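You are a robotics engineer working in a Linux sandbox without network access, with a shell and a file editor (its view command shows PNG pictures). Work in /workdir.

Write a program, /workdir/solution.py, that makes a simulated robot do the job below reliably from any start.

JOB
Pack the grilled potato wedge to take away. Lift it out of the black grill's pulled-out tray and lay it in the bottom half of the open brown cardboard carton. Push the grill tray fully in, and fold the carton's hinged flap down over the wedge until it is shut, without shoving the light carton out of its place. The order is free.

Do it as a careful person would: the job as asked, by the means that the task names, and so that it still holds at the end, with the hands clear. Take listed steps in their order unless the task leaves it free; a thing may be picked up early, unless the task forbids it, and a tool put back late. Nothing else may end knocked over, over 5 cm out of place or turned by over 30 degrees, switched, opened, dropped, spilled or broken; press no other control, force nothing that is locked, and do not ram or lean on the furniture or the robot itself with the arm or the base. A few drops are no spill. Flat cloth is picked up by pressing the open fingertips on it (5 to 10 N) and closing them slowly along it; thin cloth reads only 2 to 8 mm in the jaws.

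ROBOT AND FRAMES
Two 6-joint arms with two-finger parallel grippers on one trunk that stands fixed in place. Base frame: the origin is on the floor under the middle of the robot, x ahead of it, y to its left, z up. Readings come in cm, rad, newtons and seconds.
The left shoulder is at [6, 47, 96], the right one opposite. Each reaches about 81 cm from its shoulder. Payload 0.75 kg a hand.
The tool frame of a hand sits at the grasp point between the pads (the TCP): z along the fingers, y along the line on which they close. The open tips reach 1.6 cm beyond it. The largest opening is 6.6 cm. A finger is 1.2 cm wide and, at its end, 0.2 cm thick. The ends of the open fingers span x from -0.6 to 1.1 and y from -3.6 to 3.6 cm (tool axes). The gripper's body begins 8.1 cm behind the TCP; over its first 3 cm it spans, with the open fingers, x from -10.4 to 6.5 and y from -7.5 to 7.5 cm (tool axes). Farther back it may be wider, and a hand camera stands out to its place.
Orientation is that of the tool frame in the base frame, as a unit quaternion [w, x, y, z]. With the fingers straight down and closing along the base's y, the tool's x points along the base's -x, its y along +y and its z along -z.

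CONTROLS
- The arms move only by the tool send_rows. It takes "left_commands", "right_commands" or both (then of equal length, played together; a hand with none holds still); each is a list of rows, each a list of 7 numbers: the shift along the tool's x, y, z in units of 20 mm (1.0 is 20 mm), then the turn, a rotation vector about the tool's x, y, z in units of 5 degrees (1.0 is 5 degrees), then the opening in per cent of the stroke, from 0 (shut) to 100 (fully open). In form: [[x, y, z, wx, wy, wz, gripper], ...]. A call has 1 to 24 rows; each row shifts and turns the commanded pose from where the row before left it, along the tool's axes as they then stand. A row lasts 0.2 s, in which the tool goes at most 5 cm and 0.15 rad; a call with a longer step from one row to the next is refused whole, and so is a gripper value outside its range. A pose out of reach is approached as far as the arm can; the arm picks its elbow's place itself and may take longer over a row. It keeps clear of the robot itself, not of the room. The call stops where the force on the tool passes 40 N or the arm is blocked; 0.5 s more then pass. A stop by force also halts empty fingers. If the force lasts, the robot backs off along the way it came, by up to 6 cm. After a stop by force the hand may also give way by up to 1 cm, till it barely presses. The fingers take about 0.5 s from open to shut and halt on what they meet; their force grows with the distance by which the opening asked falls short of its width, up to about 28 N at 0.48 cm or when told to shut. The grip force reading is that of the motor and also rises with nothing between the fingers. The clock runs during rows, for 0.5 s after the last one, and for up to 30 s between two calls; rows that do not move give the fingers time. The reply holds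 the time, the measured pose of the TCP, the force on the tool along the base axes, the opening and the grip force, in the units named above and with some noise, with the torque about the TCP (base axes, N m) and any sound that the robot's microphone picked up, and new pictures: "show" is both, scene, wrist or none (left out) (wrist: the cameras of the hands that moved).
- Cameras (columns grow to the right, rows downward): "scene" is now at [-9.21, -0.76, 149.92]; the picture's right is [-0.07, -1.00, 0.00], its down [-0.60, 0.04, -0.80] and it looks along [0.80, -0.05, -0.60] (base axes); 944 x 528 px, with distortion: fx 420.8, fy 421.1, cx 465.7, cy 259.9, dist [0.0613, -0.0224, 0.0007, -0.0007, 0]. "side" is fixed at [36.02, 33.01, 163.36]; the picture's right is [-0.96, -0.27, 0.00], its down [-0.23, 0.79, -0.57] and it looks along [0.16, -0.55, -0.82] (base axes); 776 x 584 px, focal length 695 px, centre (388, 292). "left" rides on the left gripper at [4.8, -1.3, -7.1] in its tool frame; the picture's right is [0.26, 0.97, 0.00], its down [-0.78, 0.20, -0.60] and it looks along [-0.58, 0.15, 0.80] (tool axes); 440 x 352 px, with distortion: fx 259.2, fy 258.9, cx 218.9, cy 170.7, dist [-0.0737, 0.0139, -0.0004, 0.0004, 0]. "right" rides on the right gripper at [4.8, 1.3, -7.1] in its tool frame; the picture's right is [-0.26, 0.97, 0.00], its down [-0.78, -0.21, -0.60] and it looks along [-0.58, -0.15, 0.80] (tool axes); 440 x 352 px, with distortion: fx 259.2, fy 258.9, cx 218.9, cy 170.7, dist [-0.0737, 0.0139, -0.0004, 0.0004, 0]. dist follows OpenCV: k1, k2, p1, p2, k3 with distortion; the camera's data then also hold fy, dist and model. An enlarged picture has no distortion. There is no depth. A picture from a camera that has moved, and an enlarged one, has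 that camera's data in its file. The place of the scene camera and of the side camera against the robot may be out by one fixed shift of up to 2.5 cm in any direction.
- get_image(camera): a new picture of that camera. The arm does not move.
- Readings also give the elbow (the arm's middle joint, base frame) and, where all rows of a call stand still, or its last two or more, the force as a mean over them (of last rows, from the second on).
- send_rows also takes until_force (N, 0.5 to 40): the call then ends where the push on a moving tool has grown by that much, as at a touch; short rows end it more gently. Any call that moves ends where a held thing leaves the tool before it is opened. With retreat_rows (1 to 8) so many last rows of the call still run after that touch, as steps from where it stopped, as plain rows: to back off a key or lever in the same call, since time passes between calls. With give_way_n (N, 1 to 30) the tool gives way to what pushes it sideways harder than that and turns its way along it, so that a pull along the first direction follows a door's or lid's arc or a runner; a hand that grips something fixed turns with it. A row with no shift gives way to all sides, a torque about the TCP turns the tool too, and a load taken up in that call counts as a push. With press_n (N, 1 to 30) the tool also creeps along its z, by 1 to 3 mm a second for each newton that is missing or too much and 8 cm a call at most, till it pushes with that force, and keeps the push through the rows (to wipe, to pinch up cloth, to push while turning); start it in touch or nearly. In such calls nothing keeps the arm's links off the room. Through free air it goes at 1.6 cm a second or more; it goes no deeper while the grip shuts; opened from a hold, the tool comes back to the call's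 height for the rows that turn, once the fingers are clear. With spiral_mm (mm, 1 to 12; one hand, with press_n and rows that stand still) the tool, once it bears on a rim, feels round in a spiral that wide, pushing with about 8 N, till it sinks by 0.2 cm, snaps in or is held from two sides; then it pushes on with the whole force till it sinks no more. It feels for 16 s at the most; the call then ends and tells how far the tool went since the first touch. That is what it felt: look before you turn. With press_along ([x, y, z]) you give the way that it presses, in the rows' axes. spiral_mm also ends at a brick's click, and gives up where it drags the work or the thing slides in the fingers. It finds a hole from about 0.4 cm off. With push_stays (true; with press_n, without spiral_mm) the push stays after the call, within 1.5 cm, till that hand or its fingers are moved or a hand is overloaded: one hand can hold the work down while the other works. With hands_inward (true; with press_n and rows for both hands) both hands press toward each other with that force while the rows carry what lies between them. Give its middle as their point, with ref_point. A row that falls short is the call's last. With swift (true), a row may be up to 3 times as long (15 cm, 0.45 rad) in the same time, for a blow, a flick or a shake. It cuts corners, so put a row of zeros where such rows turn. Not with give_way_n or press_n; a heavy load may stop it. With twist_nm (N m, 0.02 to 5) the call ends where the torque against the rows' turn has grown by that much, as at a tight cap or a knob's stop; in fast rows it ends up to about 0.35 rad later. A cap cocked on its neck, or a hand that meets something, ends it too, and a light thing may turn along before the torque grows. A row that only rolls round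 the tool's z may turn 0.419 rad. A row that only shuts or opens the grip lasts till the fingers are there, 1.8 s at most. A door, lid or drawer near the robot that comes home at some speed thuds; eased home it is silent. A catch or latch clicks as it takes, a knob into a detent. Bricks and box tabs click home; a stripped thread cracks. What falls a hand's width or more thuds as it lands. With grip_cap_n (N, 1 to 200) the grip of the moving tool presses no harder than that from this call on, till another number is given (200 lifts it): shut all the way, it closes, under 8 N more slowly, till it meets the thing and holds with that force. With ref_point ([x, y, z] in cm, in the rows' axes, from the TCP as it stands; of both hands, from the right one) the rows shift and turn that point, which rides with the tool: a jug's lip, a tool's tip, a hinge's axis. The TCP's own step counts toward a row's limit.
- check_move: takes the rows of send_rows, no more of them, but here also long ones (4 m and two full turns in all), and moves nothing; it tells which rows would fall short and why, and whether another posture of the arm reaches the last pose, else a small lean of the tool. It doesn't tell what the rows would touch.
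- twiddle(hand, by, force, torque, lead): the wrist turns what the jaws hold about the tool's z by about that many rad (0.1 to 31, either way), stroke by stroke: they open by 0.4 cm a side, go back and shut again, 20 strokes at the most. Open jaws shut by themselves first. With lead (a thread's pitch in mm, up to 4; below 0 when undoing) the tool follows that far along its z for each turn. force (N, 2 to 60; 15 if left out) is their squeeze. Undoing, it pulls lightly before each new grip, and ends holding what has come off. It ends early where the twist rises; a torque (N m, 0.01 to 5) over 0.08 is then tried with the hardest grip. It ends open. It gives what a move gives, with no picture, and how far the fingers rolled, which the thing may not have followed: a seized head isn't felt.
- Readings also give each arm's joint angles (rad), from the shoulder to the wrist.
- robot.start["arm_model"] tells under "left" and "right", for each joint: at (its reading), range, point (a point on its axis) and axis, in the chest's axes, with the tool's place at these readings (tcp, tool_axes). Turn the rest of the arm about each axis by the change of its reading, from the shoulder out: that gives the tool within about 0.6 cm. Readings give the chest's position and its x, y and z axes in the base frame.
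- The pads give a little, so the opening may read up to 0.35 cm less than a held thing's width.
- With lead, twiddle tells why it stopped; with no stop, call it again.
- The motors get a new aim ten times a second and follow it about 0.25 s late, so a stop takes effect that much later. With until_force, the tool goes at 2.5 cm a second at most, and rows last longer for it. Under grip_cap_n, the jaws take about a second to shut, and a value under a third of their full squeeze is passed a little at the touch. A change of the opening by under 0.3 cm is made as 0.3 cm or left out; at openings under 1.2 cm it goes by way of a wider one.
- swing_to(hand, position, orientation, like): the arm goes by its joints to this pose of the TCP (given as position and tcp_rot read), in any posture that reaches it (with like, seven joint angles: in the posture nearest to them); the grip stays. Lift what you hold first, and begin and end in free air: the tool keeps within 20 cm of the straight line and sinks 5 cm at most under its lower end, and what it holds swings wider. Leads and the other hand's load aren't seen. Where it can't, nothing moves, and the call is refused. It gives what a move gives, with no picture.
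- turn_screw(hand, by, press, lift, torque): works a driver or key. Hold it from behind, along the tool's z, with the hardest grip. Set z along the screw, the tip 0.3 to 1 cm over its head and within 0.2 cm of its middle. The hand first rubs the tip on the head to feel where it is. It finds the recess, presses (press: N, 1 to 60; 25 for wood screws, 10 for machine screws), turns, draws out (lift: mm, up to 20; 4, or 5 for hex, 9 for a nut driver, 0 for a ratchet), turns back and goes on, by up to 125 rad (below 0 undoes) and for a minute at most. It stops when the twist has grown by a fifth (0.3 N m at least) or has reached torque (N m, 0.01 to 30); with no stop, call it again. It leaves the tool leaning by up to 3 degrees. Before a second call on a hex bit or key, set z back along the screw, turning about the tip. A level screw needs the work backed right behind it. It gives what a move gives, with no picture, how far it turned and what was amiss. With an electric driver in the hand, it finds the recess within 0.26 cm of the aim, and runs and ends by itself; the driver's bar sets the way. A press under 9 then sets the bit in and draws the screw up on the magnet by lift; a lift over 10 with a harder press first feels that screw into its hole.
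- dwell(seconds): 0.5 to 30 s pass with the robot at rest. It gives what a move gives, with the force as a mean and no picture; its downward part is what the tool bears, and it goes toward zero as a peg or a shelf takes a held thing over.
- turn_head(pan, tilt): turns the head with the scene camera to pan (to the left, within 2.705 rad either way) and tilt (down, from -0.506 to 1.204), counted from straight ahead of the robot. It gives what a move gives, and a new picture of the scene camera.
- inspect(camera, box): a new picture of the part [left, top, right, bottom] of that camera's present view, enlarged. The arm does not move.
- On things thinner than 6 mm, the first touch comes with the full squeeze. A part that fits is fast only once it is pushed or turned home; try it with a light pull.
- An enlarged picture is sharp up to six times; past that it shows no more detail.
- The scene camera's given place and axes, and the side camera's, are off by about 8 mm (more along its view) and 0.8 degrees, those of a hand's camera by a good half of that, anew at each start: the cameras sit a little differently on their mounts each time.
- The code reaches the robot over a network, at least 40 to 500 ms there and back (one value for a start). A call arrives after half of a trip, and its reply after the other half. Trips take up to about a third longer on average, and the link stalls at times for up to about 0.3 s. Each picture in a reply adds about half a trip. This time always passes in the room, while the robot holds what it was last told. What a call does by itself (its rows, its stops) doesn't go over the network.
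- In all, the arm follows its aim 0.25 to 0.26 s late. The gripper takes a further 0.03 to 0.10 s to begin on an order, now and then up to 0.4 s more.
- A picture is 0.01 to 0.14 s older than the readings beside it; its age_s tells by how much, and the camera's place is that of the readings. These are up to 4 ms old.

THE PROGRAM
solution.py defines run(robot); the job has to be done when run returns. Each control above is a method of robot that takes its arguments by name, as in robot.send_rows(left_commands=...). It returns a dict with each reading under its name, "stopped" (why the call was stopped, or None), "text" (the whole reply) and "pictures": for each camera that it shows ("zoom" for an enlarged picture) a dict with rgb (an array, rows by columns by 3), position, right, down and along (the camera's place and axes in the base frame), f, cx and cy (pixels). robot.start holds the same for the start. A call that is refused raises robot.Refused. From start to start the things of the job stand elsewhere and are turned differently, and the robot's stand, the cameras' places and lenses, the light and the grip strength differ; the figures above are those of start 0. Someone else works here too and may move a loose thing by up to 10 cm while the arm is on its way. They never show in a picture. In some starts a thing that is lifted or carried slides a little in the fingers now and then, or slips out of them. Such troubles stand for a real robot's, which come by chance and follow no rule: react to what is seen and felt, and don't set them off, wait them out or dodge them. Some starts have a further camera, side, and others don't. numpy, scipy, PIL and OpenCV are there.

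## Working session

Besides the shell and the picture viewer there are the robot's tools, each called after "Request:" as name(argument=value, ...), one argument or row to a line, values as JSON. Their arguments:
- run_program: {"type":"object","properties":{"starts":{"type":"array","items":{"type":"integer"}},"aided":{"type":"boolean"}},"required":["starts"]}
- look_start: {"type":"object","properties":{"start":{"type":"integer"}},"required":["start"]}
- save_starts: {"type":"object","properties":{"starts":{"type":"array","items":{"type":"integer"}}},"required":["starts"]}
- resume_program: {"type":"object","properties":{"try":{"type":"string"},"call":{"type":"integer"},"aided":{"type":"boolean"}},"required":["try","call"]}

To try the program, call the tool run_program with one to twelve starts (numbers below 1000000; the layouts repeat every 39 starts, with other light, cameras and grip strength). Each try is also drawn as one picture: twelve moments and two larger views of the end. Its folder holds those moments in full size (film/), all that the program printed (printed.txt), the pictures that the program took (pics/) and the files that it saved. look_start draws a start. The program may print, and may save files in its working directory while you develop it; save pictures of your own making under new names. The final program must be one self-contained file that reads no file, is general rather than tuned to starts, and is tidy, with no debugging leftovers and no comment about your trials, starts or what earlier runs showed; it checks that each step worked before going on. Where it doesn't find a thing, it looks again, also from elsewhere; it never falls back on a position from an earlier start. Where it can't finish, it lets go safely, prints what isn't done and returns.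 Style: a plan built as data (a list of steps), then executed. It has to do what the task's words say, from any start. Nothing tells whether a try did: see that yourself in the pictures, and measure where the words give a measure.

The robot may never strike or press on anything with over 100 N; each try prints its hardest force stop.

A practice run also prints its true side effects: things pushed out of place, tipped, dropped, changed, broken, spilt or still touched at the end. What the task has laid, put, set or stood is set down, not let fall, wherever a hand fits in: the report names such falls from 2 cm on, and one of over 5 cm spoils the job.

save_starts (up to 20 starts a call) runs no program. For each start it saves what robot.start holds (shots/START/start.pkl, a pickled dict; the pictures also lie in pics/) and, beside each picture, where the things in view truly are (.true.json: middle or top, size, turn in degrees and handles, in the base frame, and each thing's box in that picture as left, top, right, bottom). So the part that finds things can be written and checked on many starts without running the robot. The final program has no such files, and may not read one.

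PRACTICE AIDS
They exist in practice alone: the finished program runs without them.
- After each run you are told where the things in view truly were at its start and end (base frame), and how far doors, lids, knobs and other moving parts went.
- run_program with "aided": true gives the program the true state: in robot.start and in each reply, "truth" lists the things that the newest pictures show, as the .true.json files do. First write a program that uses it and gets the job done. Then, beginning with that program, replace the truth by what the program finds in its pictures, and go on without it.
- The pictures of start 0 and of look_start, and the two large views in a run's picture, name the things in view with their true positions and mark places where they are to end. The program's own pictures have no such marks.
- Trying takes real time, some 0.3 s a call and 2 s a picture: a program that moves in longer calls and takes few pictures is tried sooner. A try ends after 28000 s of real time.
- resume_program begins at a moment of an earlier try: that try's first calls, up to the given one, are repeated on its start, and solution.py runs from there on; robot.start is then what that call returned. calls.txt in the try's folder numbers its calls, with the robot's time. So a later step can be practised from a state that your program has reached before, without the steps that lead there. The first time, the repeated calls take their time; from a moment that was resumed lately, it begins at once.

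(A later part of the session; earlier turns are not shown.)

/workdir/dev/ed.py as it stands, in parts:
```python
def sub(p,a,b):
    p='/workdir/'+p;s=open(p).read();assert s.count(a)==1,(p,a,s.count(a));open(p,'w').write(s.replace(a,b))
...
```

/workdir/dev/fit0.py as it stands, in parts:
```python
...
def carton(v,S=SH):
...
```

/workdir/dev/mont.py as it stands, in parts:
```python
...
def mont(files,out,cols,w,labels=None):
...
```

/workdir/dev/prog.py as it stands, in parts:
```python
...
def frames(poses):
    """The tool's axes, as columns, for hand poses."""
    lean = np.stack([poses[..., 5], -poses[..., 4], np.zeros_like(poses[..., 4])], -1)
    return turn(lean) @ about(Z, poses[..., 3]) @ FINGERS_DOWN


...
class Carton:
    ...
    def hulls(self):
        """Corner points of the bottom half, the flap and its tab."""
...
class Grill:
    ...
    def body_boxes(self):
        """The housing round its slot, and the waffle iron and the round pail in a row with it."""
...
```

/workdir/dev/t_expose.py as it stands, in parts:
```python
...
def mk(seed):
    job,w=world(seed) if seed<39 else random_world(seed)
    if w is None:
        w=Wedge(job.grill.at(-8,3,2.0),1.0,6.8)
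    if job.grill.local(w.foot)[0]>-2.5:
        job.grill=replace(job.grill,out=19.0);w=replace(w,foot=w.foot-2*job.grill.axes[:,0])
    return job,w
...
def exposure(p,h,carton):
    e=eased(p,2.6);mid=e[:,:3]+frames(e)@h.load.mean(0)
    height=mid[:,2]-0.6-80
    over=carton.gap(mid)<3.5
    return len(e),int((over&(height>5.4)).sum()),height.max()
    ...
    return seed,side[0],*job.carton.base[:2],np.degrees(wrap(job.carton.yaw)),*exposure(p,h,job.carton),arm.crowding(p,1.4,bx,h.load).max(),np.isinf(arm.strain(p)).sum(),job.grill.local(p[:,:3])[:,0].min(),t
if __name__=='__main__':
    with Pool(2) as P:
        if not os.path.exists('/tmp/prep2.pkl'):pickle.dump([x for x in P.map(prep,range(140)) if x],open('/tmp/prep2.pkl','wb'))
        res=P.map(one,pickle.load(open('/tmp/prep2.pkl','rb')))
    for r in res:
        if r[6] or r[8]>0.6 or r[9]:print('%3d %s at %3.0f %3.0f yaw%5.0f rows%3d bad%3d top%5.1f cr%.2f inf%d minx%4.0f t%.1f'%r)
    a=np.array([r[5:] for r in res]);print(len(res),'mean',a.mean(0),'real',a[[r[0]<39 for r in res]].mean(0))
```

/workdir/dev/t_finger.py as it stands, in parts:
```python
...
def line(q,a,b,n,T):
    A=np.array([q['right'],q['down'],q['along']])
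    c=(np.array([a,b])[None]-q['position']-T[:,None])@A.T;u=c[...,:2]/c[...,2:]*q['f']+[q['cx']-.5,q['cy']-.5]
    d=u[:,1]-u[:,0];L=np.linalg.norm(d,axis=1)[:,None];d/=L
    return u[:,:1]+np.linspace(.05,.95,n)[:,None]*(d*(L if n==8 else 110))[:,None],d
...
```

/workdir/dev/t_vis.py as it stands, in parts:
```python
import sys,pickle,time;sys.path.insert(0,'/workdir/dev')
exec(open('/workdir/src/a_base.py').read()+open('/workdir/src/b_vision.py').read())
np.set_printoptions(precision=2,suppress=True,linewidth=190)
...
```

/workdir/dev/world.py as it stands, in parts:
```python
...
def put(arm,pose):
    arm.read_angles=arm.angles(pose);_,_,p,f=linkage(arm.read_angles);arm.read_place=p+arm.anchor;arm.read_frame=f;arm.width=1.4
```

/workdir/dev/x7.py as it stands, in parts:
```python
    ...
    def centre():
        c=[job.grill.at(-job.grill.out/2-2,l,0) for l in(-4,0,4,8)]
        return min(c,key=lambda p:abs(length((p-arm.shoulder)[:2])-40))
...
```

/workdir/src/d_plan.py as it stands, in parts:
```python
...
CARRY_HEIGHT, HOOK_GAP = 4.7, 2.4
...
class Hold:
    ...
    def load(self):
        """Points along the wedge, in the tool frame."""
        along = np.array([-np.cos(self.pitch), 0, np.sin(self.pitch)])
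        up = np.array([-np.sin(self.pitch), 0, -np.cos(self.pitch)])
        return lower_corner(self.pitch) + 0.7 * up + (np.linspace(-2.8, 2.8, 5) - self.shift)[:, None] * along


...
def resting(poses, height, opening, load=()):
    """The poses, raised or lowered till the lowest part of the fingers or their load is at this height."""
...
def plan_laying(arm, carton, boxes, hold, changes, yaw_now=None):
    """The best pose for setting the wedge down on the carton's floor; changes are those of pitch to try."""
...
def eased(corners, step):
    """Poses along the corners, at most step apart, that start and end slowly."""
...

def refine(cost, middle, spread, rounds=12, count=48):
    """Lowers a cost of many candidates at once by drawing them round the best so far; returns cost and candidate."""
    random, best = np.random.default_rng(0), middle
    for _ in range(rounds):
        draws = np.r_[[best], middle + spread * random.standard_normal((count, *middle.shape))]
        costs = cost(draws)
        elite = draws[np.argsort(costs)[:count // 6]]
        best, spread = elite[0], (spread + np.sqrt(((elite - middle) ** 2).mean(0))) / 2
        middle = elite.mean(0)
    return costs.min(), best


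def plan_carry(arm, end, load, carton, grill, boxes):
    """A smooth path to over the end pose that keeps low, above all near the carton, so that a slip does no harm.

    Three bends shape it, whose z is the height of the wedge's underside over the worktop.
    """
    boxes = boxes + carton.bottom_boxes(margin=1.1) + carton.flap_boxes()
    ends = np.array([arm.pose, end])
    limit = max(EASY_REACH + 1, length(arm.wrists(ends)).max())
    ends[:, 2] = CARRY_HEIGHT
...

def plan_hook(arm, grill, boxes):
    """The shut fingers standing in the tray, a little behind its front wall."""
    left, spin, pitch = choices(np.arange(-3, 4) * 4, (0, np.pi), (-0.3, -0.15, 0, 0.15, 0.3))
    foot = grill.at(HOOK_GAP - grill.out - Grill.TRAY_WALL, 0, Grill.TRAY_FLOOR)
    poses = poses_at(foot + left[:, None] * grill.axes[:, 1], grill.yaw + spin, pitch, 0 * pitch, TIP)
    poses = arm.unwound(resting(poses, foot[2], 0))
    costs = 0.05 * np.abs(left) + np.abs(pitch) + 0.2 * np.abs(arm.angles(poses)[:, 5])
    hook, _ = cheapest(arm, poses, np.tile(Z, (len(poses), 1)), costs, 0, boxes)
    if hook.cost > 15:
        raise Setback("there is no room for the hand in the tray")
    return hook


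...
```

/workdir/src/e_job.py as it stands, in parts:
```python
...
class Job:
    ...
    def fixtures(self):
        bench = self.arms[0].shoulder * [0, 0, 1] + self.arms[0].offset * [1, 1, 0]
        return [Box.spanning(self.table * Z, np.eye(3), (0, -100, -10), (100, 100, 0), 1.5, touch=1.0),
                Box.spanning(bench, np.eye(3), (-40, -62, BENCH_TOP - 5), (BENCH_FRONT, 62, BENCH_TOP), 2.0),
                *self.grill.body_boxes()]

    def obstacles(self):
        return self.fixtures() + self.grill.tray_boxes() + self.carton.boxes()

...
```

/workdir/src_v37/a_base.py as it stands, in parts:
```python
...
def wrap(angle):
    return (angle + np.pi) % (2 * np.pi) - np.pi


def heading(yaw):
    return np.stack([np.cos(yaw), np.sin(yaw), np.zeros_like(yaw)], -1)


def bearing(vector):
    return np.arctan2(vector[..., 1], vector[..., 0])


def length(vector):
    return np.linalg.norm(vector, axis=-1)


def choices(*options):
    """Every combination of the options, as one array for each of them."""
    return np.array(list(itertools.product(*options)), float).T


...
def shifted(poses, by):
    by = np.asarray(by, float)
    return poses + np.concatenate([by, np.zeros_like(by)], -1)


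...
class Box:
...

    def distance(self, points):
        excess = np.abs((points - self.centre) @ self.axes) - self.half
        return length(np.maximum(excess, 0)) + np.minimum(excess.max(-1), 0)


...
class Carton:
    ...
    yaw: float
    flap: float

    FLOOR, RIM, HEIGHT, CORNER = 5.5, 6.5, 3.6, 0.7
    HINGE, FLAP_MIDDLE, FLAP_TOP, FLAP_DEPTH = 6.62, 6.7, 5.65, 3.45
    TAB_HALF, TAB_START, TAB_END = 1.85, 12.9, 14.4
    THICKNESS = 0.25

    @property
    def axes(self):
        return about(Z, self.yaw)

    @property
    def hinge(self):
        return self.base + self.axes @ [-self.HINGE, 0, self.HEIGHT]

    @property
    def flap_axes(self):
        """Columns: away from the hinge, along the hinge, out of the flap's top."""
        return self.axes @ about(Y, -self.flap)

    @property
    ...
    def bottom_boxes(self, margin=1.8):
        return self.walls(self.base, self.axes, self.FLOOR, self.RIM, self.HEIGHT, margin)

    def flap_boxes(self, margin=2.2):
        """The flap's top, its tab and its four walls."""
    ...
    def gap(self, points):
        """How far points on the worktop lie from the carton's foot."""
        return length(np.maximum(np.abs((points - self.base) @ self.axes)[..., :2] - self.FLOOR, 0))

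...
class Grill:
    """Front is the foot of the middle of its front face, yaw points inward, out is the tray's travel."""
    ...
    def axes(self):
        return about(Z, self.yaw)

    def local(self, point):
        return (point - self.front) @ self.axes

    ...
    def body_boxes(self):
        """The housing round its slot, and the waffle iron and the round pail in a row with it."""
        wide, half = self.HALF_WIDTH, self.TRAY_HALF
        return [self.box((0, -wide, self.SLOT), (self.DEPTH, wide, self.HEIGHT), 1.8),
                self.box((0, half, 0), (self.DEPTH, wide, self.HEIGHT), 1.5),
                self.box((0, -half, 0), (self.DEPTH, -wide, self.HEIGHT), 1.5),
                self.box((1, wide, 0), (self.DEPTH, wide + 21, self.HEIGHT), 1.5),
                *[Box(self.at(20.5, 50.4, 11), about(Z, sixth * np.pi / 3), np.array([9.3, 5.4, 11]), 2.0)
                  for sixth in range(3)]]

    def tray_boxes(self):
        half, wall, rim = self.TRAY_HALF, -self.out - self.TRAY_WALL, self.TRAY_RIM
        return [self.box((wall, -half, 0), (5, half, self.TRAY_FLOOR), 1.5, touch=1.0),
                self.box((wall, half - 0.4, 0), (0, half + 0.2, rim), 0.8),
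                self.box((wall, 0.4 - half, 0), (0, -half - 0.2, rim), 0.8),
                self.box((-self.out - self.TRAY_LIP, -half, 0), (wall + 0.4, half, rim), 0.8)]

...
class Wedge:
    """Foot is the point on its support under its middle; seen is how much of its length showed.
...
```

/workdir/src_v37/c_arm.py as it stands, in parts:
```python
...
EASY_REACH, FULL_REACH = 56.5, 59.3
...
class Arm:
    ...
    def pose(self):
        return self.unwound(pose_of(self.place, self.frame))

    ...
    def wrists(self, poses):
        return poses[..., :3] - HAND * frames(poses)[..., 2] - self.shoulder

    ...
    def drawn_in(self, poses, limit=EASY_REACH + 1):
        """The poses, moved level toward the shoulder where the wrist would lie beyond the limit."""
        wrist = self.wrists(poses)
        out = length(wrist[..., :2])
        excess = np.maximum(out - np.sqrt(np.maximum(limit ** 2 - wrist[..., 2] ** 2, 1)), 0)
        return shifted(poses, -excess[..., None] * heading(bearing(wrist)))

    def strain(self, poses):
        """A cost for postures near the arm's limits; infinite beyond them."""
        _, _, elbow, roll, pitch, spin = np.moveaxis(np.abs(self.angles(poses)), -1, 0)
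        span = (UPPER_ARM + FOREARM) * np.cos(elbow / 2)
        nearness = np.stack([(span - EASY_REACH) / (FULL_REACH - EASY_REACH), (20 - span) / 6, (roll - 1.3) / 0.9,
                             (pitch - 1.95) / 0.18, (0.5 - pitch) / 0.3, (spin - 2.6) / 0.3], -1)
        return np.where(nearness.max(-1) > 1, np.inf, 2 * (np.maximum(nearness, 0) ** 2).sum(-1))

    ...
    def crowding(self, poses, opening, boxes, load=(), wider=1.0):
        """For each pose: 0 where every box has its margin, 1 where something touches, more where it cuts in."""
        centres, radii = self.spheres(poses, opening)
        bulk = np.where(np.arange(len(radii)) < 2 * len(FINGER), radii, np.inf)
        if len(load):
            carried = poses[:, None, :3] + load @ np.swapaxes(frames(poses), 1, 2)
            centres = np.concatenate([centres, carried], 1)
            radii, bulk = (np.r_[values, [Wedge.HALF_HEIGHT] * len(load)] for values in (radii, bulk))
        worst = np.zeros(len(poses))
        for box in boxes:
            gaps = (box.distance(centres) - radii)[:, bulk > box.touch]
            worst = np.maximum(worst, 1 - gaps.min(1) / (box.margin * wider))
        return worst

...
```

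View /tmp/a.png

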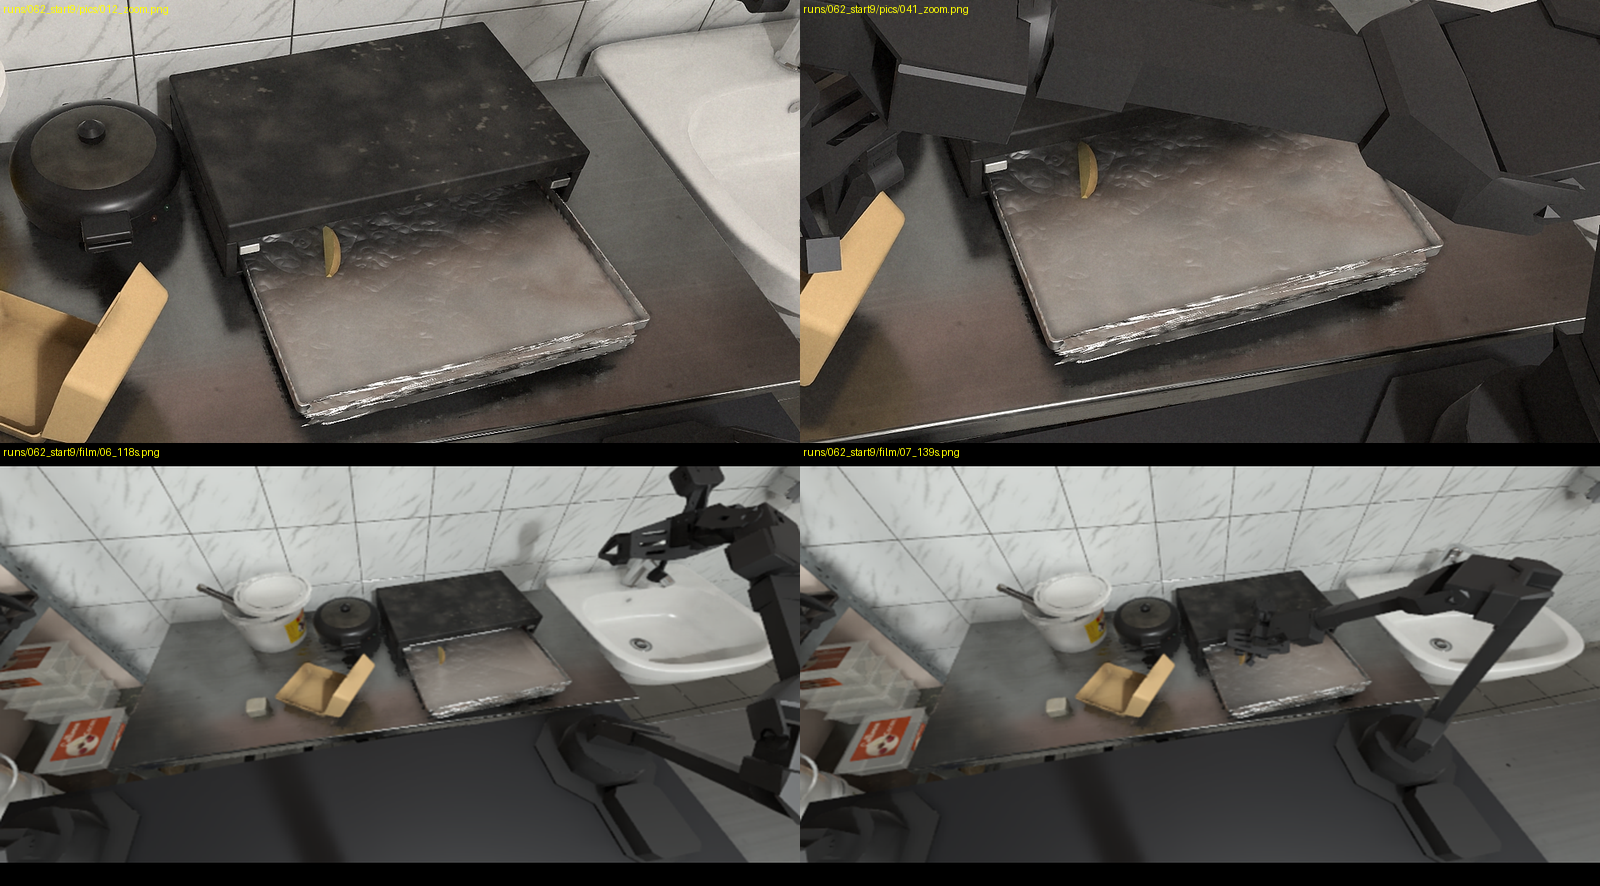

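```bash
cd /workdir; cp -r src src_v38; python3 - <<'EOF'
import sys;sys.path.insert(0,'dev')
from ed import sub
sub('src/a_base.py','''    def distance(self, points):
''','''    @property
    def top(self):
        return self.centre[2] + np.abs(self.axes[2]) @ self.half

    def distance(self, points):
''')
sub('src/c_arm.py','''        worst = np.zeros(len(poses))
        for box in boxes:
            gaps = (box.distance(centres) - radii)[:, bulk > box.touch]
            worst = np.maximum(worst, 1 - gaps.min(1) / (box.margin * wider))
''','''        worst, lowest = np.zeros(len(poses)), (centres[..., 2] - radii).min(0)
        for box in boxes:
            near = (bulk > box.touch) & (lowest < box.top + box.margin * wider)
            gaps = (box.distance(centres[:, near]) - radii[near]).min(1, initial=np.inf)
            worst = np.maximum(worst, 1 - gaps / (box.margin * wider))
''')
sub('src/a_base.py','''        """The housing round its slot, and the waffle iron and the round pail in a row with it."""''','''        """The housing round its slot, and the waffle iron, its handle and the round pail in a row with it."""''')
sub('src/a_base.py','''                self.box((1, wide, 0), (self.DEPTH, wide + 21, self.HEIGHT), 1.5),
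''','''                self.box((7, wide, 0), (self.DEPTH, wide + 21, self.HEIGHT), 1.8),
                self.box((4.3, 28.3, 0), (8, 33.9, 7.5), 1.8),
''')
EOF
python3 dev/build.py; cd dev; cat > t_opt.py <<'EOF'
from t_expose import *
import sys
def plan3(arm,end,load,carton,grill,boxes,rounds=12,count=48,verbose=False):
    boxes = boxes + carton.bottom_boxes(margin=1.1) + carton.flap_boxes()
    ends = np.array([arm.pose, end])
    limit = max(EASY_REACH + 1, length(arm.wrists(ends)).max())
    ends[:, 2] = CARRY_HEIGHT
    spline = BSpline(np.r_[0, 0, np.linspace(0, 1, 4), 1, 1], np.eye(5), 2)(np.linspace(0, 1, 24))
    def paths(bends):
        poses = spline[:, 1:-1] @ bends + spline[:, [0, -1]] @ ends
        heights = np.maximum(poses[..., 2], CARRY_HEIGHT)
        return arm.drawn_in(resting(poses, carton.base[2] + heights, 2 * Wedge.HALF_WIDTH, load), limit), heights
    def costs(bends):
        path, heights = paths(bends)
        gaps, places, rise = np.diff(path, axis=1), path[:, 1:, :3], heights[:, 1:] - CARRY_HEIGHT
        steps, (inward,left,_) = length(gaps[..., :3]), np.moveaxis(grill.local(places),-1,0)
        back=np.clip(left-Grill.HALF_WIDTH,0,4)-1
        off_worktop = np.clip(1.5 - Grill.TABLE_EDGE - inward, 0, 2) + np.clip(inward -back, 0, 1)
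        near_carton = np.clip(1.7 - carton.gap(places) / 3.5, 0, 1)
        risk = 0.05 + 0.008 * rise + W * (np.minimum(rise, 1)+0.05*rise) * near_carton + 0.4 * off_worktop
        crowd = arm.crowding(path[:, 1:].reshape(-1, 6), arm.width, boxes, load).reshape(risk.shape)
        return (risk * np.maximum(steps, 20 * length(gaps[..., 3:])) + 12 * crowd ** 2 + np.maximum(steps - 3, 0) ** 2
                + 0.2 * np.minimum(arm.strain(path[:, 1:]), 10)).sum(1)
    radius, angle, lean = choices((9,12, 15), np.arange(12) * np.pi / 6,(0,0.3))
    entries=carton.base + radius[:, None] * heading(angle)-end[:3]
    bends=shifted(np.linspace(*ends, 6)[[2,4,5]],entries[:,None]*[[0.4],[1],[0.8]])
    bends[...,4:]+=lean[:,None,None]*heading(bearing(bends[...,:3]-arm.shoulder))[...,:2]*[[0.5],[1],[0.8]]
    found = []
    for height in (CARRY_HEIGHT, 11, 20):
        bends[:,:2, 2] = height
        c=costs(bends)
        for k in np.argsort(c)[:SEEDS]:
            found.append(refine(costs, bends[k], np.array([2.5, 2.5, 2, 0.5, 0.2, 0.2]),rounds,count))
        if min(f[0] for f in found) < 3:
            break
    best=min(found, key=lambda route: route[0])
    return paths(best[1])[0],[round(f[0],1) for f in found]
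W=float(sys.argv[1]);SEEDS=int(sys.argv[2]);ROUNDS=int(sys.argv[3])
def one(x):
    seed,side,start,h=x
    job,w=mk(seed)
    arm=job.arms[side=='left'];put(arm,start);boxes=job.obstacles()
    l=plan_laying(arm,job.carton,boxes,h,np.arange(-4,5)*.1,arm.pose[3]);t=time.time()
    if W:p,cs=plan3(arm,l.pose,h.load,job.carton,job.grill,job.fixtures()+job.grill.tray_boxes(),ROUNDS)
    else:p,cs=plan_carry(arm,l.pose,h.load,job.carton,job.grill,job.fixtures()+job.grill.tray_boxes()),''
    t=time.time()-t
    bx=job.fixtures()+job.grill.tray_boxes()+job.carton.bottom_boxes(margin=1.1)+job.carton.flap_boxes()
    return seed,side[0],*job.carton.base[:2],np.degrees(wrap(job.carton.yaw)),*exposure(p,h,job.carton),arm.crowding(p,1.4,bx,h.load).max(),np.isinf(arm.strain(p)).sum(),job.grill.local(p[:,:3])[:,0].min(),t,cs
if __name__=='__main__':
    X_=[x for x in pickle.load(open('/tmp/prep2.pkl','rb')) if x[0] in (6,9,11,23,28,31,33,53,55,81,104,109,125,134,139,75)]
    with Pool(2) as P:res=P.map(one,X_,1)
    for r in res:print('%3d %s at %3.0f %3.0f yaw%5.0f rows%3d bad%3d top%5.1f cr%.2f inf%d minx%4.0f t%.1f'%r[:-1],*r[-1])
    print(np.array([r[5:-1] for r in res]).mean(0))
EOF
export OMP_NUM_THREADS=1 OPENBLAS_NUM_THREADS=1; time python3 t_opt.py 0 1 12; time python3 t_opt.py 0.7 3 25
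```

```text
  6 r at  34  -4 yaw   91 rows 22 bad  2 top 12.5 cr0.00 inf0 minx -13 t2.8
  9 r at  35   7 yaw   55 rows 29 bad  9 top  7.0 cr0.91 inf0 minx  -7 t3.2
 11 r at  40   4 yaw   71 rows 19 bad  8 top 17.9 cr0.08 inf0 minx -11 t2.5
 23 r at  40   2 yaw   35 rows 18 bad  1 top  9.2 cr0.00 inf0 minx  -5 t2.2
 28 r at  42  -8 yaw  108 rows 18 bad  4 top 14.4 cr0.09 inf0 minx -19 t3.8
 31 r at  38   6 yaw   65 rows 22 bad  4 top 12.5 cr0.04 inf0 minx  -9 t3.3
 33 r at  34   5 yaw   70 rows 22 bad  1 top  7.4 cr0.02 inf0 minx -15 t2.7
 53 r at  39   1 yaw  115 rows 23 bad  4 top 10.5 cr0.11 inf0 minx -20 t3.6
 55 r at  52  -6 yaw  -97 rows 17 bad  0 top  5.1 cr0.10 inf0 minx  -6 t0.8
 75 r at  35   1 yaw   66 rows 19 bad  2 top  6.5 cr0.32 inf0 minx -11 t0.9
 81 r at  37  -4 yaw  -20 rows 15 bad  0 top  5.0 cr0.00 inf0 minx -12 t1.3
104 r at  37   3 yaw   85 rows 21 bad  7 top 15.7 cr0.00 inf0 minx -10 t2.6
109 r at  41   3 yaw  -61 rows 17 bad  0 top  5.0 cr0.18 inf0 minx  -6 t1.3
125 r at  38  -3 yaw -115 rows 15 bad  0 top  5.1 cr0.74 inf0 minx -10 t1.2
134 r at  43  -0 yaw  101 rows 21 bad  4 top  9.6 cr0.03 inf0 minx -19 t2.9
139 r at  39  -7 yaw -153 rows 16 bad  0 top  5.0 cr0.00 inf0 minx -14 t1.0
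[ 19.62   2.88   9.27   0.16   0.   -11.69   2.26]
  6 r at  34  -4 yaw   91 rows 22 bad  0 top 11.0 cr0.02 inf0 minx -13 t19.5 4.3 4.1 6.4 3.4 3.3 3.4 3.5 3.3 3.3
  9 r at  35   7 yaw   55 rows 24 bad  2 top  7.2 cr0.91 inf0 minx  -7 t19.0 3.2 3.6 3.4 3.3 3.0 3.3 5.1 3.5 3.5
 11 r at  40   4 yaw   71 rows 22 bad  3 top 14.6 cr0.09 inf0 minx -11 t18.1 15.8 85.1 9.4 7.0 7.1 7.2 6.8 6.9 6.5
 23 r at  40   2 yaw   35 rows 18 bad  2 top  5.8 cr0.02 inf0 minx  -8 t6.0 2.6 2.7 2.1
 28 r at  42  -8 yaw  108 rows 20 bad  4 top  8.2 cr0.09 inf0 minx -19 t17.7 86.1 4.3 85.5 3.4 3.5 3.1 3.4 4.4 3.4
 31 r at  38   6 yaw   65 rows 23 bad  0 top 10.2 cr0.03 inf0 minx  -9 t17.1 4.4 4.3 4.4 3.9 4.3 4.4 4.3 4.8 4.1
 33 r at  34   5 yaw   70 rows 21 bad  1 top  6.0 cr0.00 inf0 minx -15 t5.6 2.4 2.6 3.0
 53 r at  39   1 yaw  115 rows 30 bad 10 top  7.2 cr0.17 inf0 minx -19 t19.0 5.9 87.4 63.2 7.2 6.1 7.5 12.3 10.3 11.4
 55 r at  52  -6 yaw  -97 rows 17 bad  0 top  5.1 cr0.10 inf0 minx  -8 t5.5 1.8 1.8 1.8
 75 r at  35   1 yaw   66 rows 17 bad  2 top  6.4 cr0.32 inf0 minx -11 t6.8 1.8 1.8 1.7
 81 r at  37  -4 yaw  -20 rows 15 bad  0 top  5.0 cr0.00 inf0 minx -12 t6.9 1.6 1.6 1.6
104 r at  37   3 yaw   85 rows 23 bad  2 top 12.9 cr0.02 inf0 minx -10 t20.4 13.5 9.0 13.4 13.7 14.0 4.1 4.3 4.1 16.2
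109 r at  41   3 yaw  -61 rows 17 bad  0 top  5.1 cr0.18 inf0 minx  -5 t6.7 1.9 1.9 1.9
125 r at  38  -3 yaw -115 rows 15 bad  0 top  5.1 cr0.74 inf0 minx -10 t7.2 1.6 1.6 1.6
134 r at  43  -0 yaw  101 rows 20 bad  4 top  6.9 cr0.05 inf0 minx -19 t7.8 2.5 2.8 2.7
139 r at  39  -7 yaw -153 rows 16 bad  0 top  5.0 cr0.00 inf0 minx -14 t6.6 1.7 1.7 1.7
[ 20.     1.88   7.6    0.17   0.   -11.92  11.87]
real	0m22.819s
user	0m43.382s
sys	0m0.838s

real	1m39.974s
user	3m15.652s
sys	0m0.895s
```

```bash
cd /workdir/dev; python3 - <<'EOF'
s=open('t_opt.py').read()
s=s.replace("""        gaps, places, rise = np.diff(path, axis=1), path[:, 1:, :3], heights[:, 1:] - CARRY_HEIGHT
""","""        gaps, places = np.diff(path, axis=1), path[:, 1:, :3]+frames(path[:,1:])@load.mean(0)
        rise=np.maximum(places[...,2]-carton.base[2]-CARRY_HEIGHT-1.1,0)
""")
s=s.replace("(6,9,11,23,28,31,33,53,55,81,104,109,125,134,139,75)","(6,9,11,23,28,31,33,53,104,134,75,43,56,57,60,47)")
open('t_opt.py','w').write(s)
EOF
export OMP_NUM_THREADS=1 OPENBLAS_NUM_THREADS=1; python3 t_opt.py 0 1 12 | tail -1;  python3 t_opt.py 0.7 1 25; python3 t_opt.py 0.7 1 14 | tail -1; python3 t_opt.py 0.7 2 20 | tail -1;python3 t_opt.py 0.4 1 25 | tail -1
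```

```text
[ 20.19   3.94  10.74   0.11   0.   -12.99   2.77]
  6 r at  34  -4 yaw   91 rows 21 bad  0 top 11.1 cr0.00 inf0 minx -13 t7.3 4.5 3.3 3.4
  9 r at  35   7 yaw   55 rows 23 bad  0 top  6.2 cr0.91 inf0 minx  -7 t7.4 4.4 5.7 5.1
 11 r at  40   4 yaw   71 rows 25 bad  0 top 18.0 cr0.05 inf0 minx -18 t6.8 101.3 7.2 7.2
 23 r at  40   2 yaw   35 rows 19 bad  0 top  5.4 cr0.01 inf0 minx  -8 t2.6 2.7
 28 r at  42  -8 yaw  108 rows 20 bad  0 top  9.1 cr0.10 inf0 minx -19 t6.8 91.2 3.1 4.1
 31 r at  38   6 yaw   65 rows 23 bad  0 top 10.5 cr0.03 inf0 minx  -9 t7.2 4.6 4.0 4.4
 33 r at  34   5 yaw   70 rows 21 bad  0 top  6.7 cr0.00 inf0 minx -15 t2.5 2.6
 43 r at  39  -6 yaw   91 rows 28 bad  0 top  7.2 cr0.13 inf0 minx -19 t8.0 84.6 4.2 6.9
 47 r at  33  -8 yaw  168 rows 14 bad  0 top  5.7 cr0.00 inf0 minx -14 t2.7 1.5
 53 r at  39   1 yaw  115 rows 37 bad  0 top  6.0 cr0.12 inf0 minx -20 t8.1 7.6 9.2 12.0
 56 r at  33   6 yaw   81 rows 26 bad  0 top  8.8 cr0.04 inf0 minx -13 t7.9 4.1 4.1 4.2
 57 r at  36  -4 yaw  -38 rows 14 bad  0 top  5.0 cr0.00 inf0 minx -11 t2.6 1.5
 60 r at  29   2 yaw  131 rows 16 bad  0 top  5.7 cr0.01 inf0 minx -18 t2.9 1.8
 75 r at  35   1 yaw   66 rows 17 bad  0 top  6.2 cr0.32 inf0 minx -11 t3.2 2.0
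104 r at  37   3 yaw   85 rows 22 bad  0 top 15.5 cr0.07 inf0 minx -10 t8.2 12.1 12.3 4.7
134 r at  43  -0 yaw  101 rows 19 bad  0 top  5.8 cr0.06 inf0 minx -19 t2.9 3.0
[ 21.56   0.     8.3    0.11   0.   -14.02   5.44]
[ 21.62   0.25   9.26   0.13   0.   -14.05   3.58]
[ 21.56   0.06   8.61   0.11   0.   -14.09  10.05]
[ 21.     0.25   8.05   0.11   0.   -13.51   5.45]
```

```bash
cd /workdir; python3 - <<'EOF'
import sys;sys.path.insert(0,'dev')
s=open('src/d_plan.py').read()
a=s.index('def plan_carry');b=s.index('def plan_hook')
new='''def slip_harm(places, carton, grill):
    """What it would cost if the wedge slipped out with its middle at these places.

    It must not fall far into the carton, off the worktop's edge, or onto or between the appliances.
    """
    inward, left, height = np.moveaxis(grill.local(places), -1, 0)
    rise = np.maximum(height - CARRY_HEIGHT - 1.1, 0)
    over_carton = np.clip(1.7 - carton.gap(places) / 3.5, 0, 1)
    over_edge = np.clip((3.5 - Grill.TABLE_EDGE - inward) / 3, 0, 1.5) * np.clip(carton.gap(places), 0, 1)
    behind = np.clip(inward + 1 - np.clip(left - Grill.HALF_WIDTH, 0, 4), 0, 1)
    return 0.05 + 0.008 * rise + 0.7 * (over_carton * (np.minimum(rise, 1) + 0.05 * rise) + over_edge) + 0.4 * behind


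def plan_carry(arm, end, load, carton, grill, boxes):
    """A smooth path to over the end pose that keeps low, above all near the carton, so that a slip does no harm.

    Three bends shape it, whose z is the height of the wedge's underside over the worktop.
    """
    boxes = boxes + carton.bottom_boxes(margin=1.1) + carton.flap_boxes()
    ends = np.array([arm.pose, end])
    limit = max(EASY_REACH + 1, length(arm.wrists(ends)).max())
    ends[:, 2] = CARRY_HEIGHT
    spline = BSpline(np.r_[0, 0, np.linspace(0, 1, 4), 1, 1], np.eye(5), 2)(np.linspace(0, 1, 24))

    def paths(bends):
        poses = spline[:, 1:-1] @ bends + spline[:, [0, -1]] @ ends
        heights = carton.base[2] + np.maximum(poses[..., 2], CARRY_HEIGHT)
        return arm.drawn_in(resting(poses, heights, 2 * Wedge.HALF_WIDTH, load), limit)

    def costs(bends):
        path = paths(bends)
        gaps, path = np.diff(path, axis=1), path[:, 1:]
        steps, harm = length(gaps[..., :3]), slip_harm(path[..., :3] + frames(path) @ load.mean(0), carton, grill)
        crowd = arm.crowding(path.reshape(-1, 6), arm.width, boxes, load).reshape(harm.shape)
        return (harm * np.maximum(steps, 20 * length(gaps[..., 3:])) + 12 * crowd ** 2 + np.maximum(steps - 3, 0) ** 2
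                + 0.2 * np.minimum(arm.strain(path), 10)).sum(1)

    radius, angle, lean = choices((9, 12, 15), np.arange(12) * np.pi / 6, (0, 0.3))
    shares = np.array([[0.4], [1], [0.8]])
    bends = shifted(np.linspace(*ends, 6)[[2, 4, 5]], shares * (radius[:, None] * heading(angle))[:, None])
    bends[..., 4:] += shares * lean[:, None, None] * heading(bearing(end[:3] - arm.shoulder))[:2]
    found = []
    for height in (CARRY_HEIGHT, 11, 20):
        bends[:, :2, 2] = height
        found.append(refine(costs, bends[costs(bends).argmin()], np.array([2.5, 2.5, 2, 0.5, 0.2, 0.2]), rounds=25))
        if found[-1][0] < 3.5:
            break
    return paths(min(found, key=lambda route: route[0])[1])


'''
open('src/d_plan.py','w').write(s[:a]+new+s[b:])
EOF
python3 dev/build.py; cd dev; cat > t_paths.py <<'EOF'
from t_expose import *
import sys
from PIL import ImageDraw
from mont import mont
def one(x):
    seed,side,start,h=x
    job,w=mk(seed)
    arm=job.arms[side=='left'];put(arm,start);boxes=job.obstacles()
    l=plan_laying(arm,job.carton,boxes,h,np.arange(-4,5)*.1,arm.pose[3]);t=time.time()
    p=plan_carry(arm,l.pose,h.load,job.carton,job.grill,job.fixtures()+job.grill.tray_boxes());t=time.time()-t
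    bx=job.fixtures()+job.grill.tray_boxes()+job.carton.bottom_boxes(margin=1.1)+job.carton.flap_boxes()
    e=eased(p,2.6);mid=e[:,:3]+frames(e)@h.load.mean(0);loc=job.grill.local(mid)
    edge=int(((loc[:,0]<-17.5)&(job.carton.gap(mid)>0)).sum())
    im=Image.new('RGB',(420,260),'white');d=ImageDraw.Draw(im)
    px=lambda q:[(300-6*a[1],70-7*a[0]) for a in job.grill.local(np.atleast_2d(q))]
    px=lambda q:[(350-6*a[1],80-6*a[0]) for a in job.grill.local(np.atleast_2d(q))]
    for b in job.grill.body_boxes()+job.grill.tray_boxes()[:1]:
        c=b.centre+(np.array([[1,1,0],[1,-1,0],[-1,-1,0],[-1,1,0]])*b.half)@b.axes.T;d.polygon(px(c),outline='gray')
    for hull,col in zip(job.carton.hulls(),('brown','orange')):
        q=np.float32(px(hull));d.polygon([tuple(a) for a in cv2.convexHull(q)[:,0]],outline=col)
    d.line([(0,200),(420,200)],fill='black')
    for q,z in zip(px(mid),loc[:,2]):
        col='green' if z<6 else 'blue' if z<10 else 'red';d.ellipse([q[0]-2,q[1]-2,q[0]+2,q[1]+2],fill=col)
    r=(seed,side[0],*job.carton.base[:2],np.degrees(wrap(job.carton.yaw)),*exposure(p,h,job.carton),edge,arm.crowding(p[3:],1.4,bx,h.load).max(),np.isinf(arm.strain(p)).sum(),length(p[:,4:]).max(),t)
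    d.text((5,240),'%d %s at %.0f %.0f yaw%.0f rows%d bad%d top%.1f edge%d cr%.2f inf%d lean%.2f t%.1f'%r,fill='black')
    return r,im
if __name__=='__main__':
    X_=[x for x in pickle.load(open('/tmp/prep2.pkl','rb')) if x[0]<39]
    with Pool(2) as P:res=P.map(one,X_,1)
    print(len(res),np.array([r[0][5:] for r in res]).mean(0),np.array([r[0][5:] for r in res]).max(0))
    res.sort(key=lambda r:-(r[0][7]+3*r[0][8]+3*r[0][6]+0.2*r[0][5]))
    mont([r[1] for r in res[:16]],'/tmp/a.png',4,420,['']*16)
EOF
OMP_NUM_THREADS=1 OPENBLAS_NUM_THREADS=1 python3 t_paths.py
```

```text
39 [15.97  0.03  5.7   0.1   0.01  0.    0.38  3.39] [25.    1.   11.99  4.    0.1   0.    0.64  9.06]
```

View /tmp/a.png

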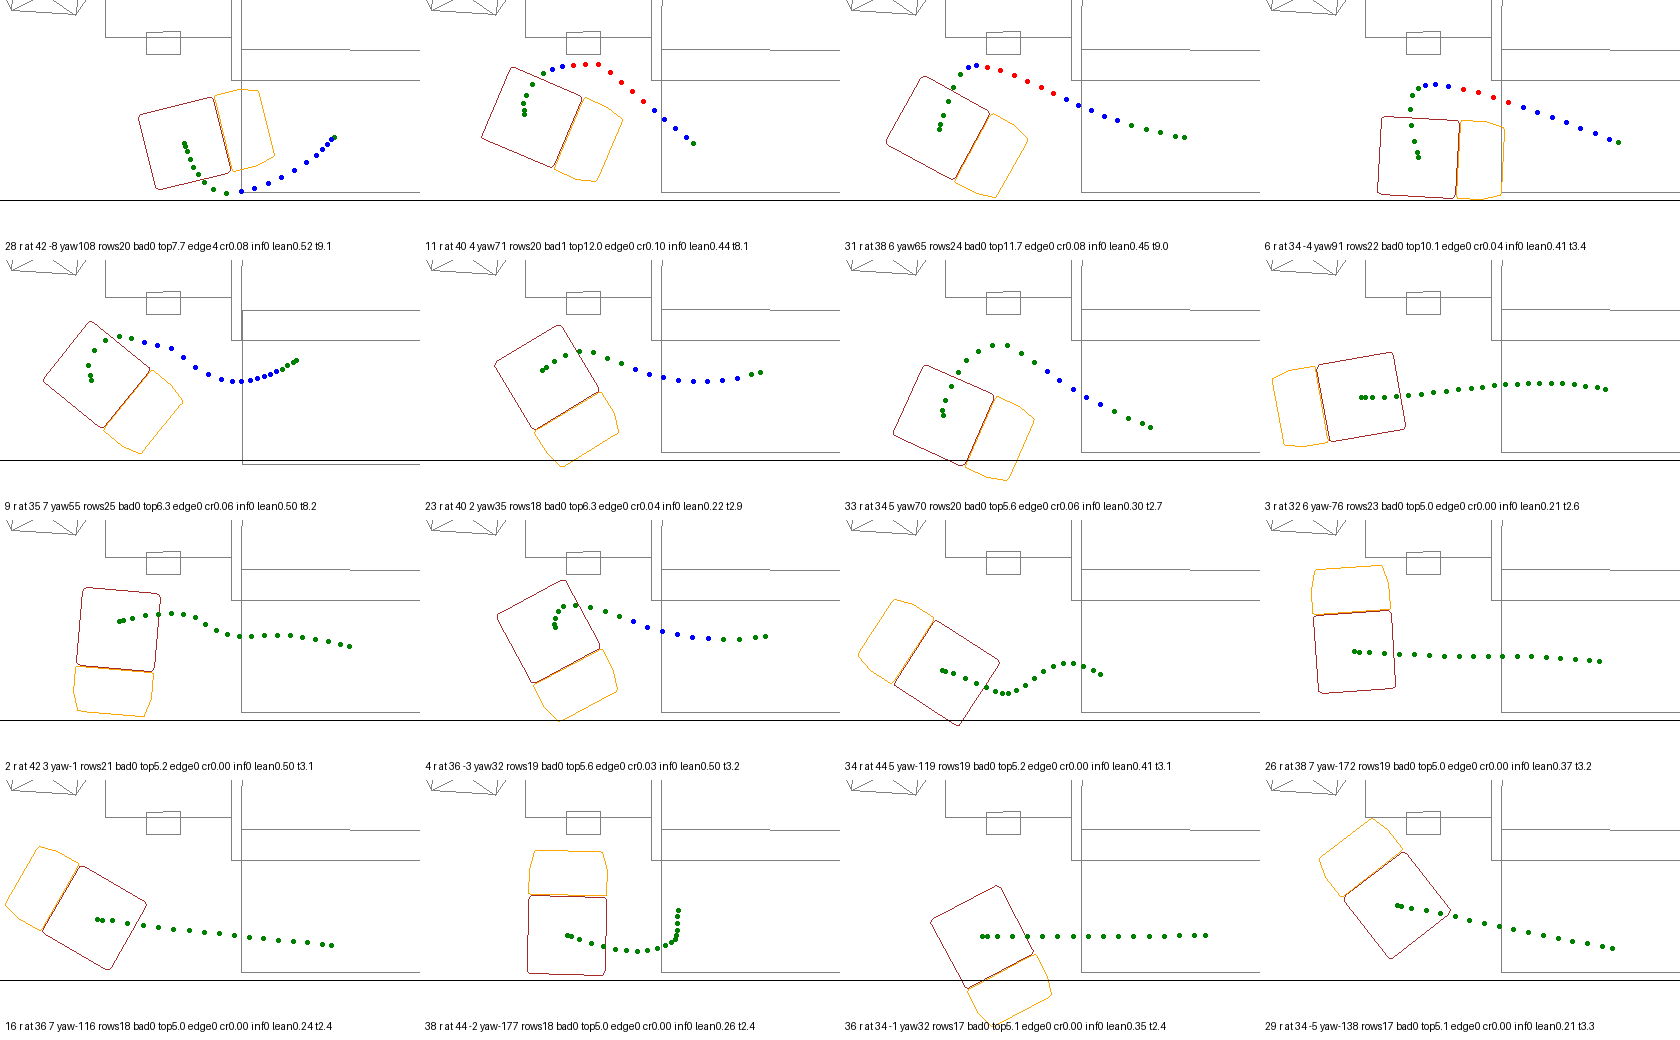

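```bash
cd /workdir; python3 - <<'EOF'
import sys;sys.path.insert(0,'dev')
from ed import sub
sub('src/d_plan.py','def refine(cost, middle, spread, rounds=12, count=48):','def refine(cost, middle, spread, rounds, count=48):')
EOF
python3 dev/build.py final; awk 'length>120' solution.py; diff dev/final_v37.py solution.py; cp solution.py dev/final_v39.py; cp -r src src_v39
```

```text
106a107,110
>     @property
>     def top(self):
>         return self.centre[2] + np.abs(self.axes[2]) @ self.half
> 
218c222
<         """The housing round its slot, and the waffle iron and the round pail in a row with it."""
---
>         """The housing round its slot, and the waffle iron, its handle and the round pail in a row with it."""
223c227,228
<                 self.box((1, wide, 0), (self.DEPTH, wide + 21, self.HEIGHT), 1.5),
---
>                 self.box((7, wide, 0), (self.DEPTH, wide + 21, self.HEIGHT), 1.8),
>                 self.box((4.3, 28.3, 0), (8, 33.9, 7.5), 1.8),
264c269
< HIGHLIGHT = 165
---
> HIGHLIGHT, BURNT_OUT, CARD_YELLOW = 165, 250, 60
270a276
>     A burnt-out patch has lost its colour; it counts as card-coloured if its rim is yellower than white is.
292a299,302
>         white = max(255 * (gain[:2].mean() - gain[2]), 0)
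>         for patch in patches(rgb[..., :2].min(2) > BURNT_OUT):
>             if np.percentile(self.yellow[grown(patch, 1) & ~patch], 25) > white + 12:
>                 self.yellow[patch] = np.maximum(self.yellow[patch], CARD_YELLOW)
812c822
<         worst = np.zeros(len(poses))
---
>         worst, lowest = np.zeros(len(poses)), (centres[..., 2] - radii).min(0)
814,815c824,826
<             gaps = (box.distance(centres) - radii)[:, bulk > box.touch]
<             worst = np.maximum(worst, 1 - gaps.min(1) / (box.margin * wider))
---
>             near = (bulk > box.touch) & (lowest < box.top + box.margin * wider)
>             gaps = (box.distance(centres[:, near]) - radii[near]).min(1, initial=np.inf)
>             worst = np.maximum(worst, 1 - gaps / (box.margin * wider))
1111c1122
< def refine(cost, middle, spread, rounds=12, count=48):
---
> def refine(cost, middle, spread, rounds, count=48):
1122a1134,1146
> def slip_harm(places, carton, grill):
>     """What it would cost if the wedge slipped out with its middle at these places.
> 
>     It must not fall far into the carton, off the worktop's edge, or onto or between the appliances.
>     """
>     inward, left, height = np.moveaxis(grill.local(places), -1, 0)
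>     rise = np.maximum(height - CARRY_HEIGHT - 1.1, 0)
>     over_carton = np.clip(1.7 - carton.gap(places) / 3.5, 0, 1)
>     over_edge = np.clip((3.5 - Grill.TABLE_EDGE - inward) / 3, 0, 1.5) * np.clip(carton.gap(places), 0, 1)
>     behind = np.clip(inward + 1 - np.clip(left - Grill.HALF_WIDTH, 0, 4), 0, 1)
>     return 0.05 + 0.008 * rise + 0.7 * (over_carton * (np.minimum(rise, 1) + 0.05 * rise) + over_edge) + 0.4 * behind
> 
> 
1136,1137c1160,1161
<         heights = np.maximum(poses[..., 2], CARRY_HEIGHT)
<         return arm.drawn_in(resting(poses, carton.base[2] + heights, 2 * Wedge.HALF_WIDTH, load), limit), heights
---
>         heights = carton.base[2] + np.maximum(poses[..., 2], CARRY_HEIGHT)
>         return arm.drawn_in(resting(poses, heights, 2 * Wedge.HALF_WIDTH, load), limit)
1140,1152c1164,1174
<         path, heights = paths(bends)
<         gaps, places, rise = np.diff(path, axis=1), path[:, 1:, :3], heights[:, 1:] - CARRY_HEIGHT
<         steps, inward = length(gaps[..., :3]), grill.local(places)[..., 0]
<         off_worktop = np.clip(1.5 - Grill.TABLE_EDGE - inward, 0, 2) + np.clip(inward + 1, 0, 1)
<         near_carton = np.clip(1.5 - carton.gap(places) / 5, 0, 1)
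<         risk = 0.05 + 0.008 * rise + 0.08 * np.minimum(rise, 4) * near_carton + 0.4 * off_worktop
<         crowd = arm.crowding(path[:, 1:].reshape(-1, 6), arm.width, boxes, load).reshape(risk.shape)
<         return (risk * np.maximum(steps, 20 * length(gaps[..., 3:])) + 12 * crowd ** 2 + np.maximum(steps - 3, 0) ** 2
<                 + 0.2 * np.minimum(arm.strain(path[:, 1:]), 10)).sum(1)
< 
<     radius, angle = choices((12, 17), np.arange(12) * np.pi / 6)
<     detours = np.r_[carton.base + radius[:, None] * heading(angle), [ends.mean(0)[:3]]] - ends.mean(0)[:3]
<     bends = shifted(np.linspace(*ends, 5)[1:-1], detours[:, None] * [[0.5], [1], [0.4]])
---
>         path = paths(bends)
>         gaps, path = np.diff(path, axis=1), path[:, 1:]
>         steps, harm = length(gaps[..., :3]), slip_harm(path[..., :3] + frames(path) @ load.mean(0), carton, grill)
>         crowd = arm.crowding(path.reshape(-1, 6), arm.width, boxes, load).reshape(harm.shape)
>         return (harm * np.maximum(steps, 20 * length(gaps[..., 3:])) + 12 * crowd ** 2 + np.maximum(steps - 3, 0) ** 2
>                 + 0.2 * np.minimum(arm.strain(path), 10)).sum(1)
> 
>     radius, angle, lean = choices((9, 12, 15), np.arange(12) * np.pi / 6, (0, 0.3))
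>     shares = np.array([[0.4], [1], [0.8]])
>     bends = shifted(np.linspace(*ends, 6)[[2, 4, 5]], shares * (radius[:, None] * heading(angle))[:, None])
>     bends[..., 4:] += shares * lean[:, None, None] * heading(bearing(end[:3] - arm.shoulder))[:2]
1155,1157c1177,1179
<         bends[..., 2] = height
<         found.append(refine(costs, bends[costs(bends).argmin()], np.array([2.5, 2.5, 2, 0.5, 0.2, 0.2])))
<         if found[-1][0] < 3:
---
>         bends[:, :2, 2] = height
>         found.append(refine(costs, bends[costs(bends).argmin()], np.array([2.5, 2.5, 2, 0.5, 0.2, 0.2]), rounds=25))
>         if found[-1][0] < 3.5:
1159c1181
<     return paths(min(found, key=lambda route: route[0])[1])[0]
---
>     return paths(min(found, key=lambda route: route[0])[1])
1244,1245c1266,1270
< def plan_view(arm, target, distance, boxes, screens=()):
<     """A pose from which the hand's camera sees the target clear of the fingers and of the screens."""
---
> def plan_view(arm, target, distance, boxes, screens=(), aside=0.0):
>     """A pose from which the hand's camera sees the target clear of the fingers and of the screens.
> 
>     Aside is the angle by which the view should be swung round the target, away from the arm's own direction.
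>     """
1249c1274
<     costs = (np.abs(swing) + 2 * np.abs(pitch) + 3 * arm.strain(poses)
---
>     costs = (np.abs(swing - aside) + 2 * np.abs(pitch) + 3 * arm.strain(poses)
1466c1491
<         for distance in (33, 38, 29, 35):
---
>         for distance, aside in ((33, 0), (38, 0), (35, 0.75), (35, -0.75)):
1470c1495
<             self.travel(arm, plan_view(arm, self.carton.middle, distance, self.obstacles()))
---
>             self.travel(arm, plan_view(arm, self.carton.middle, distance, self.obstacles(), aside=aside))
```

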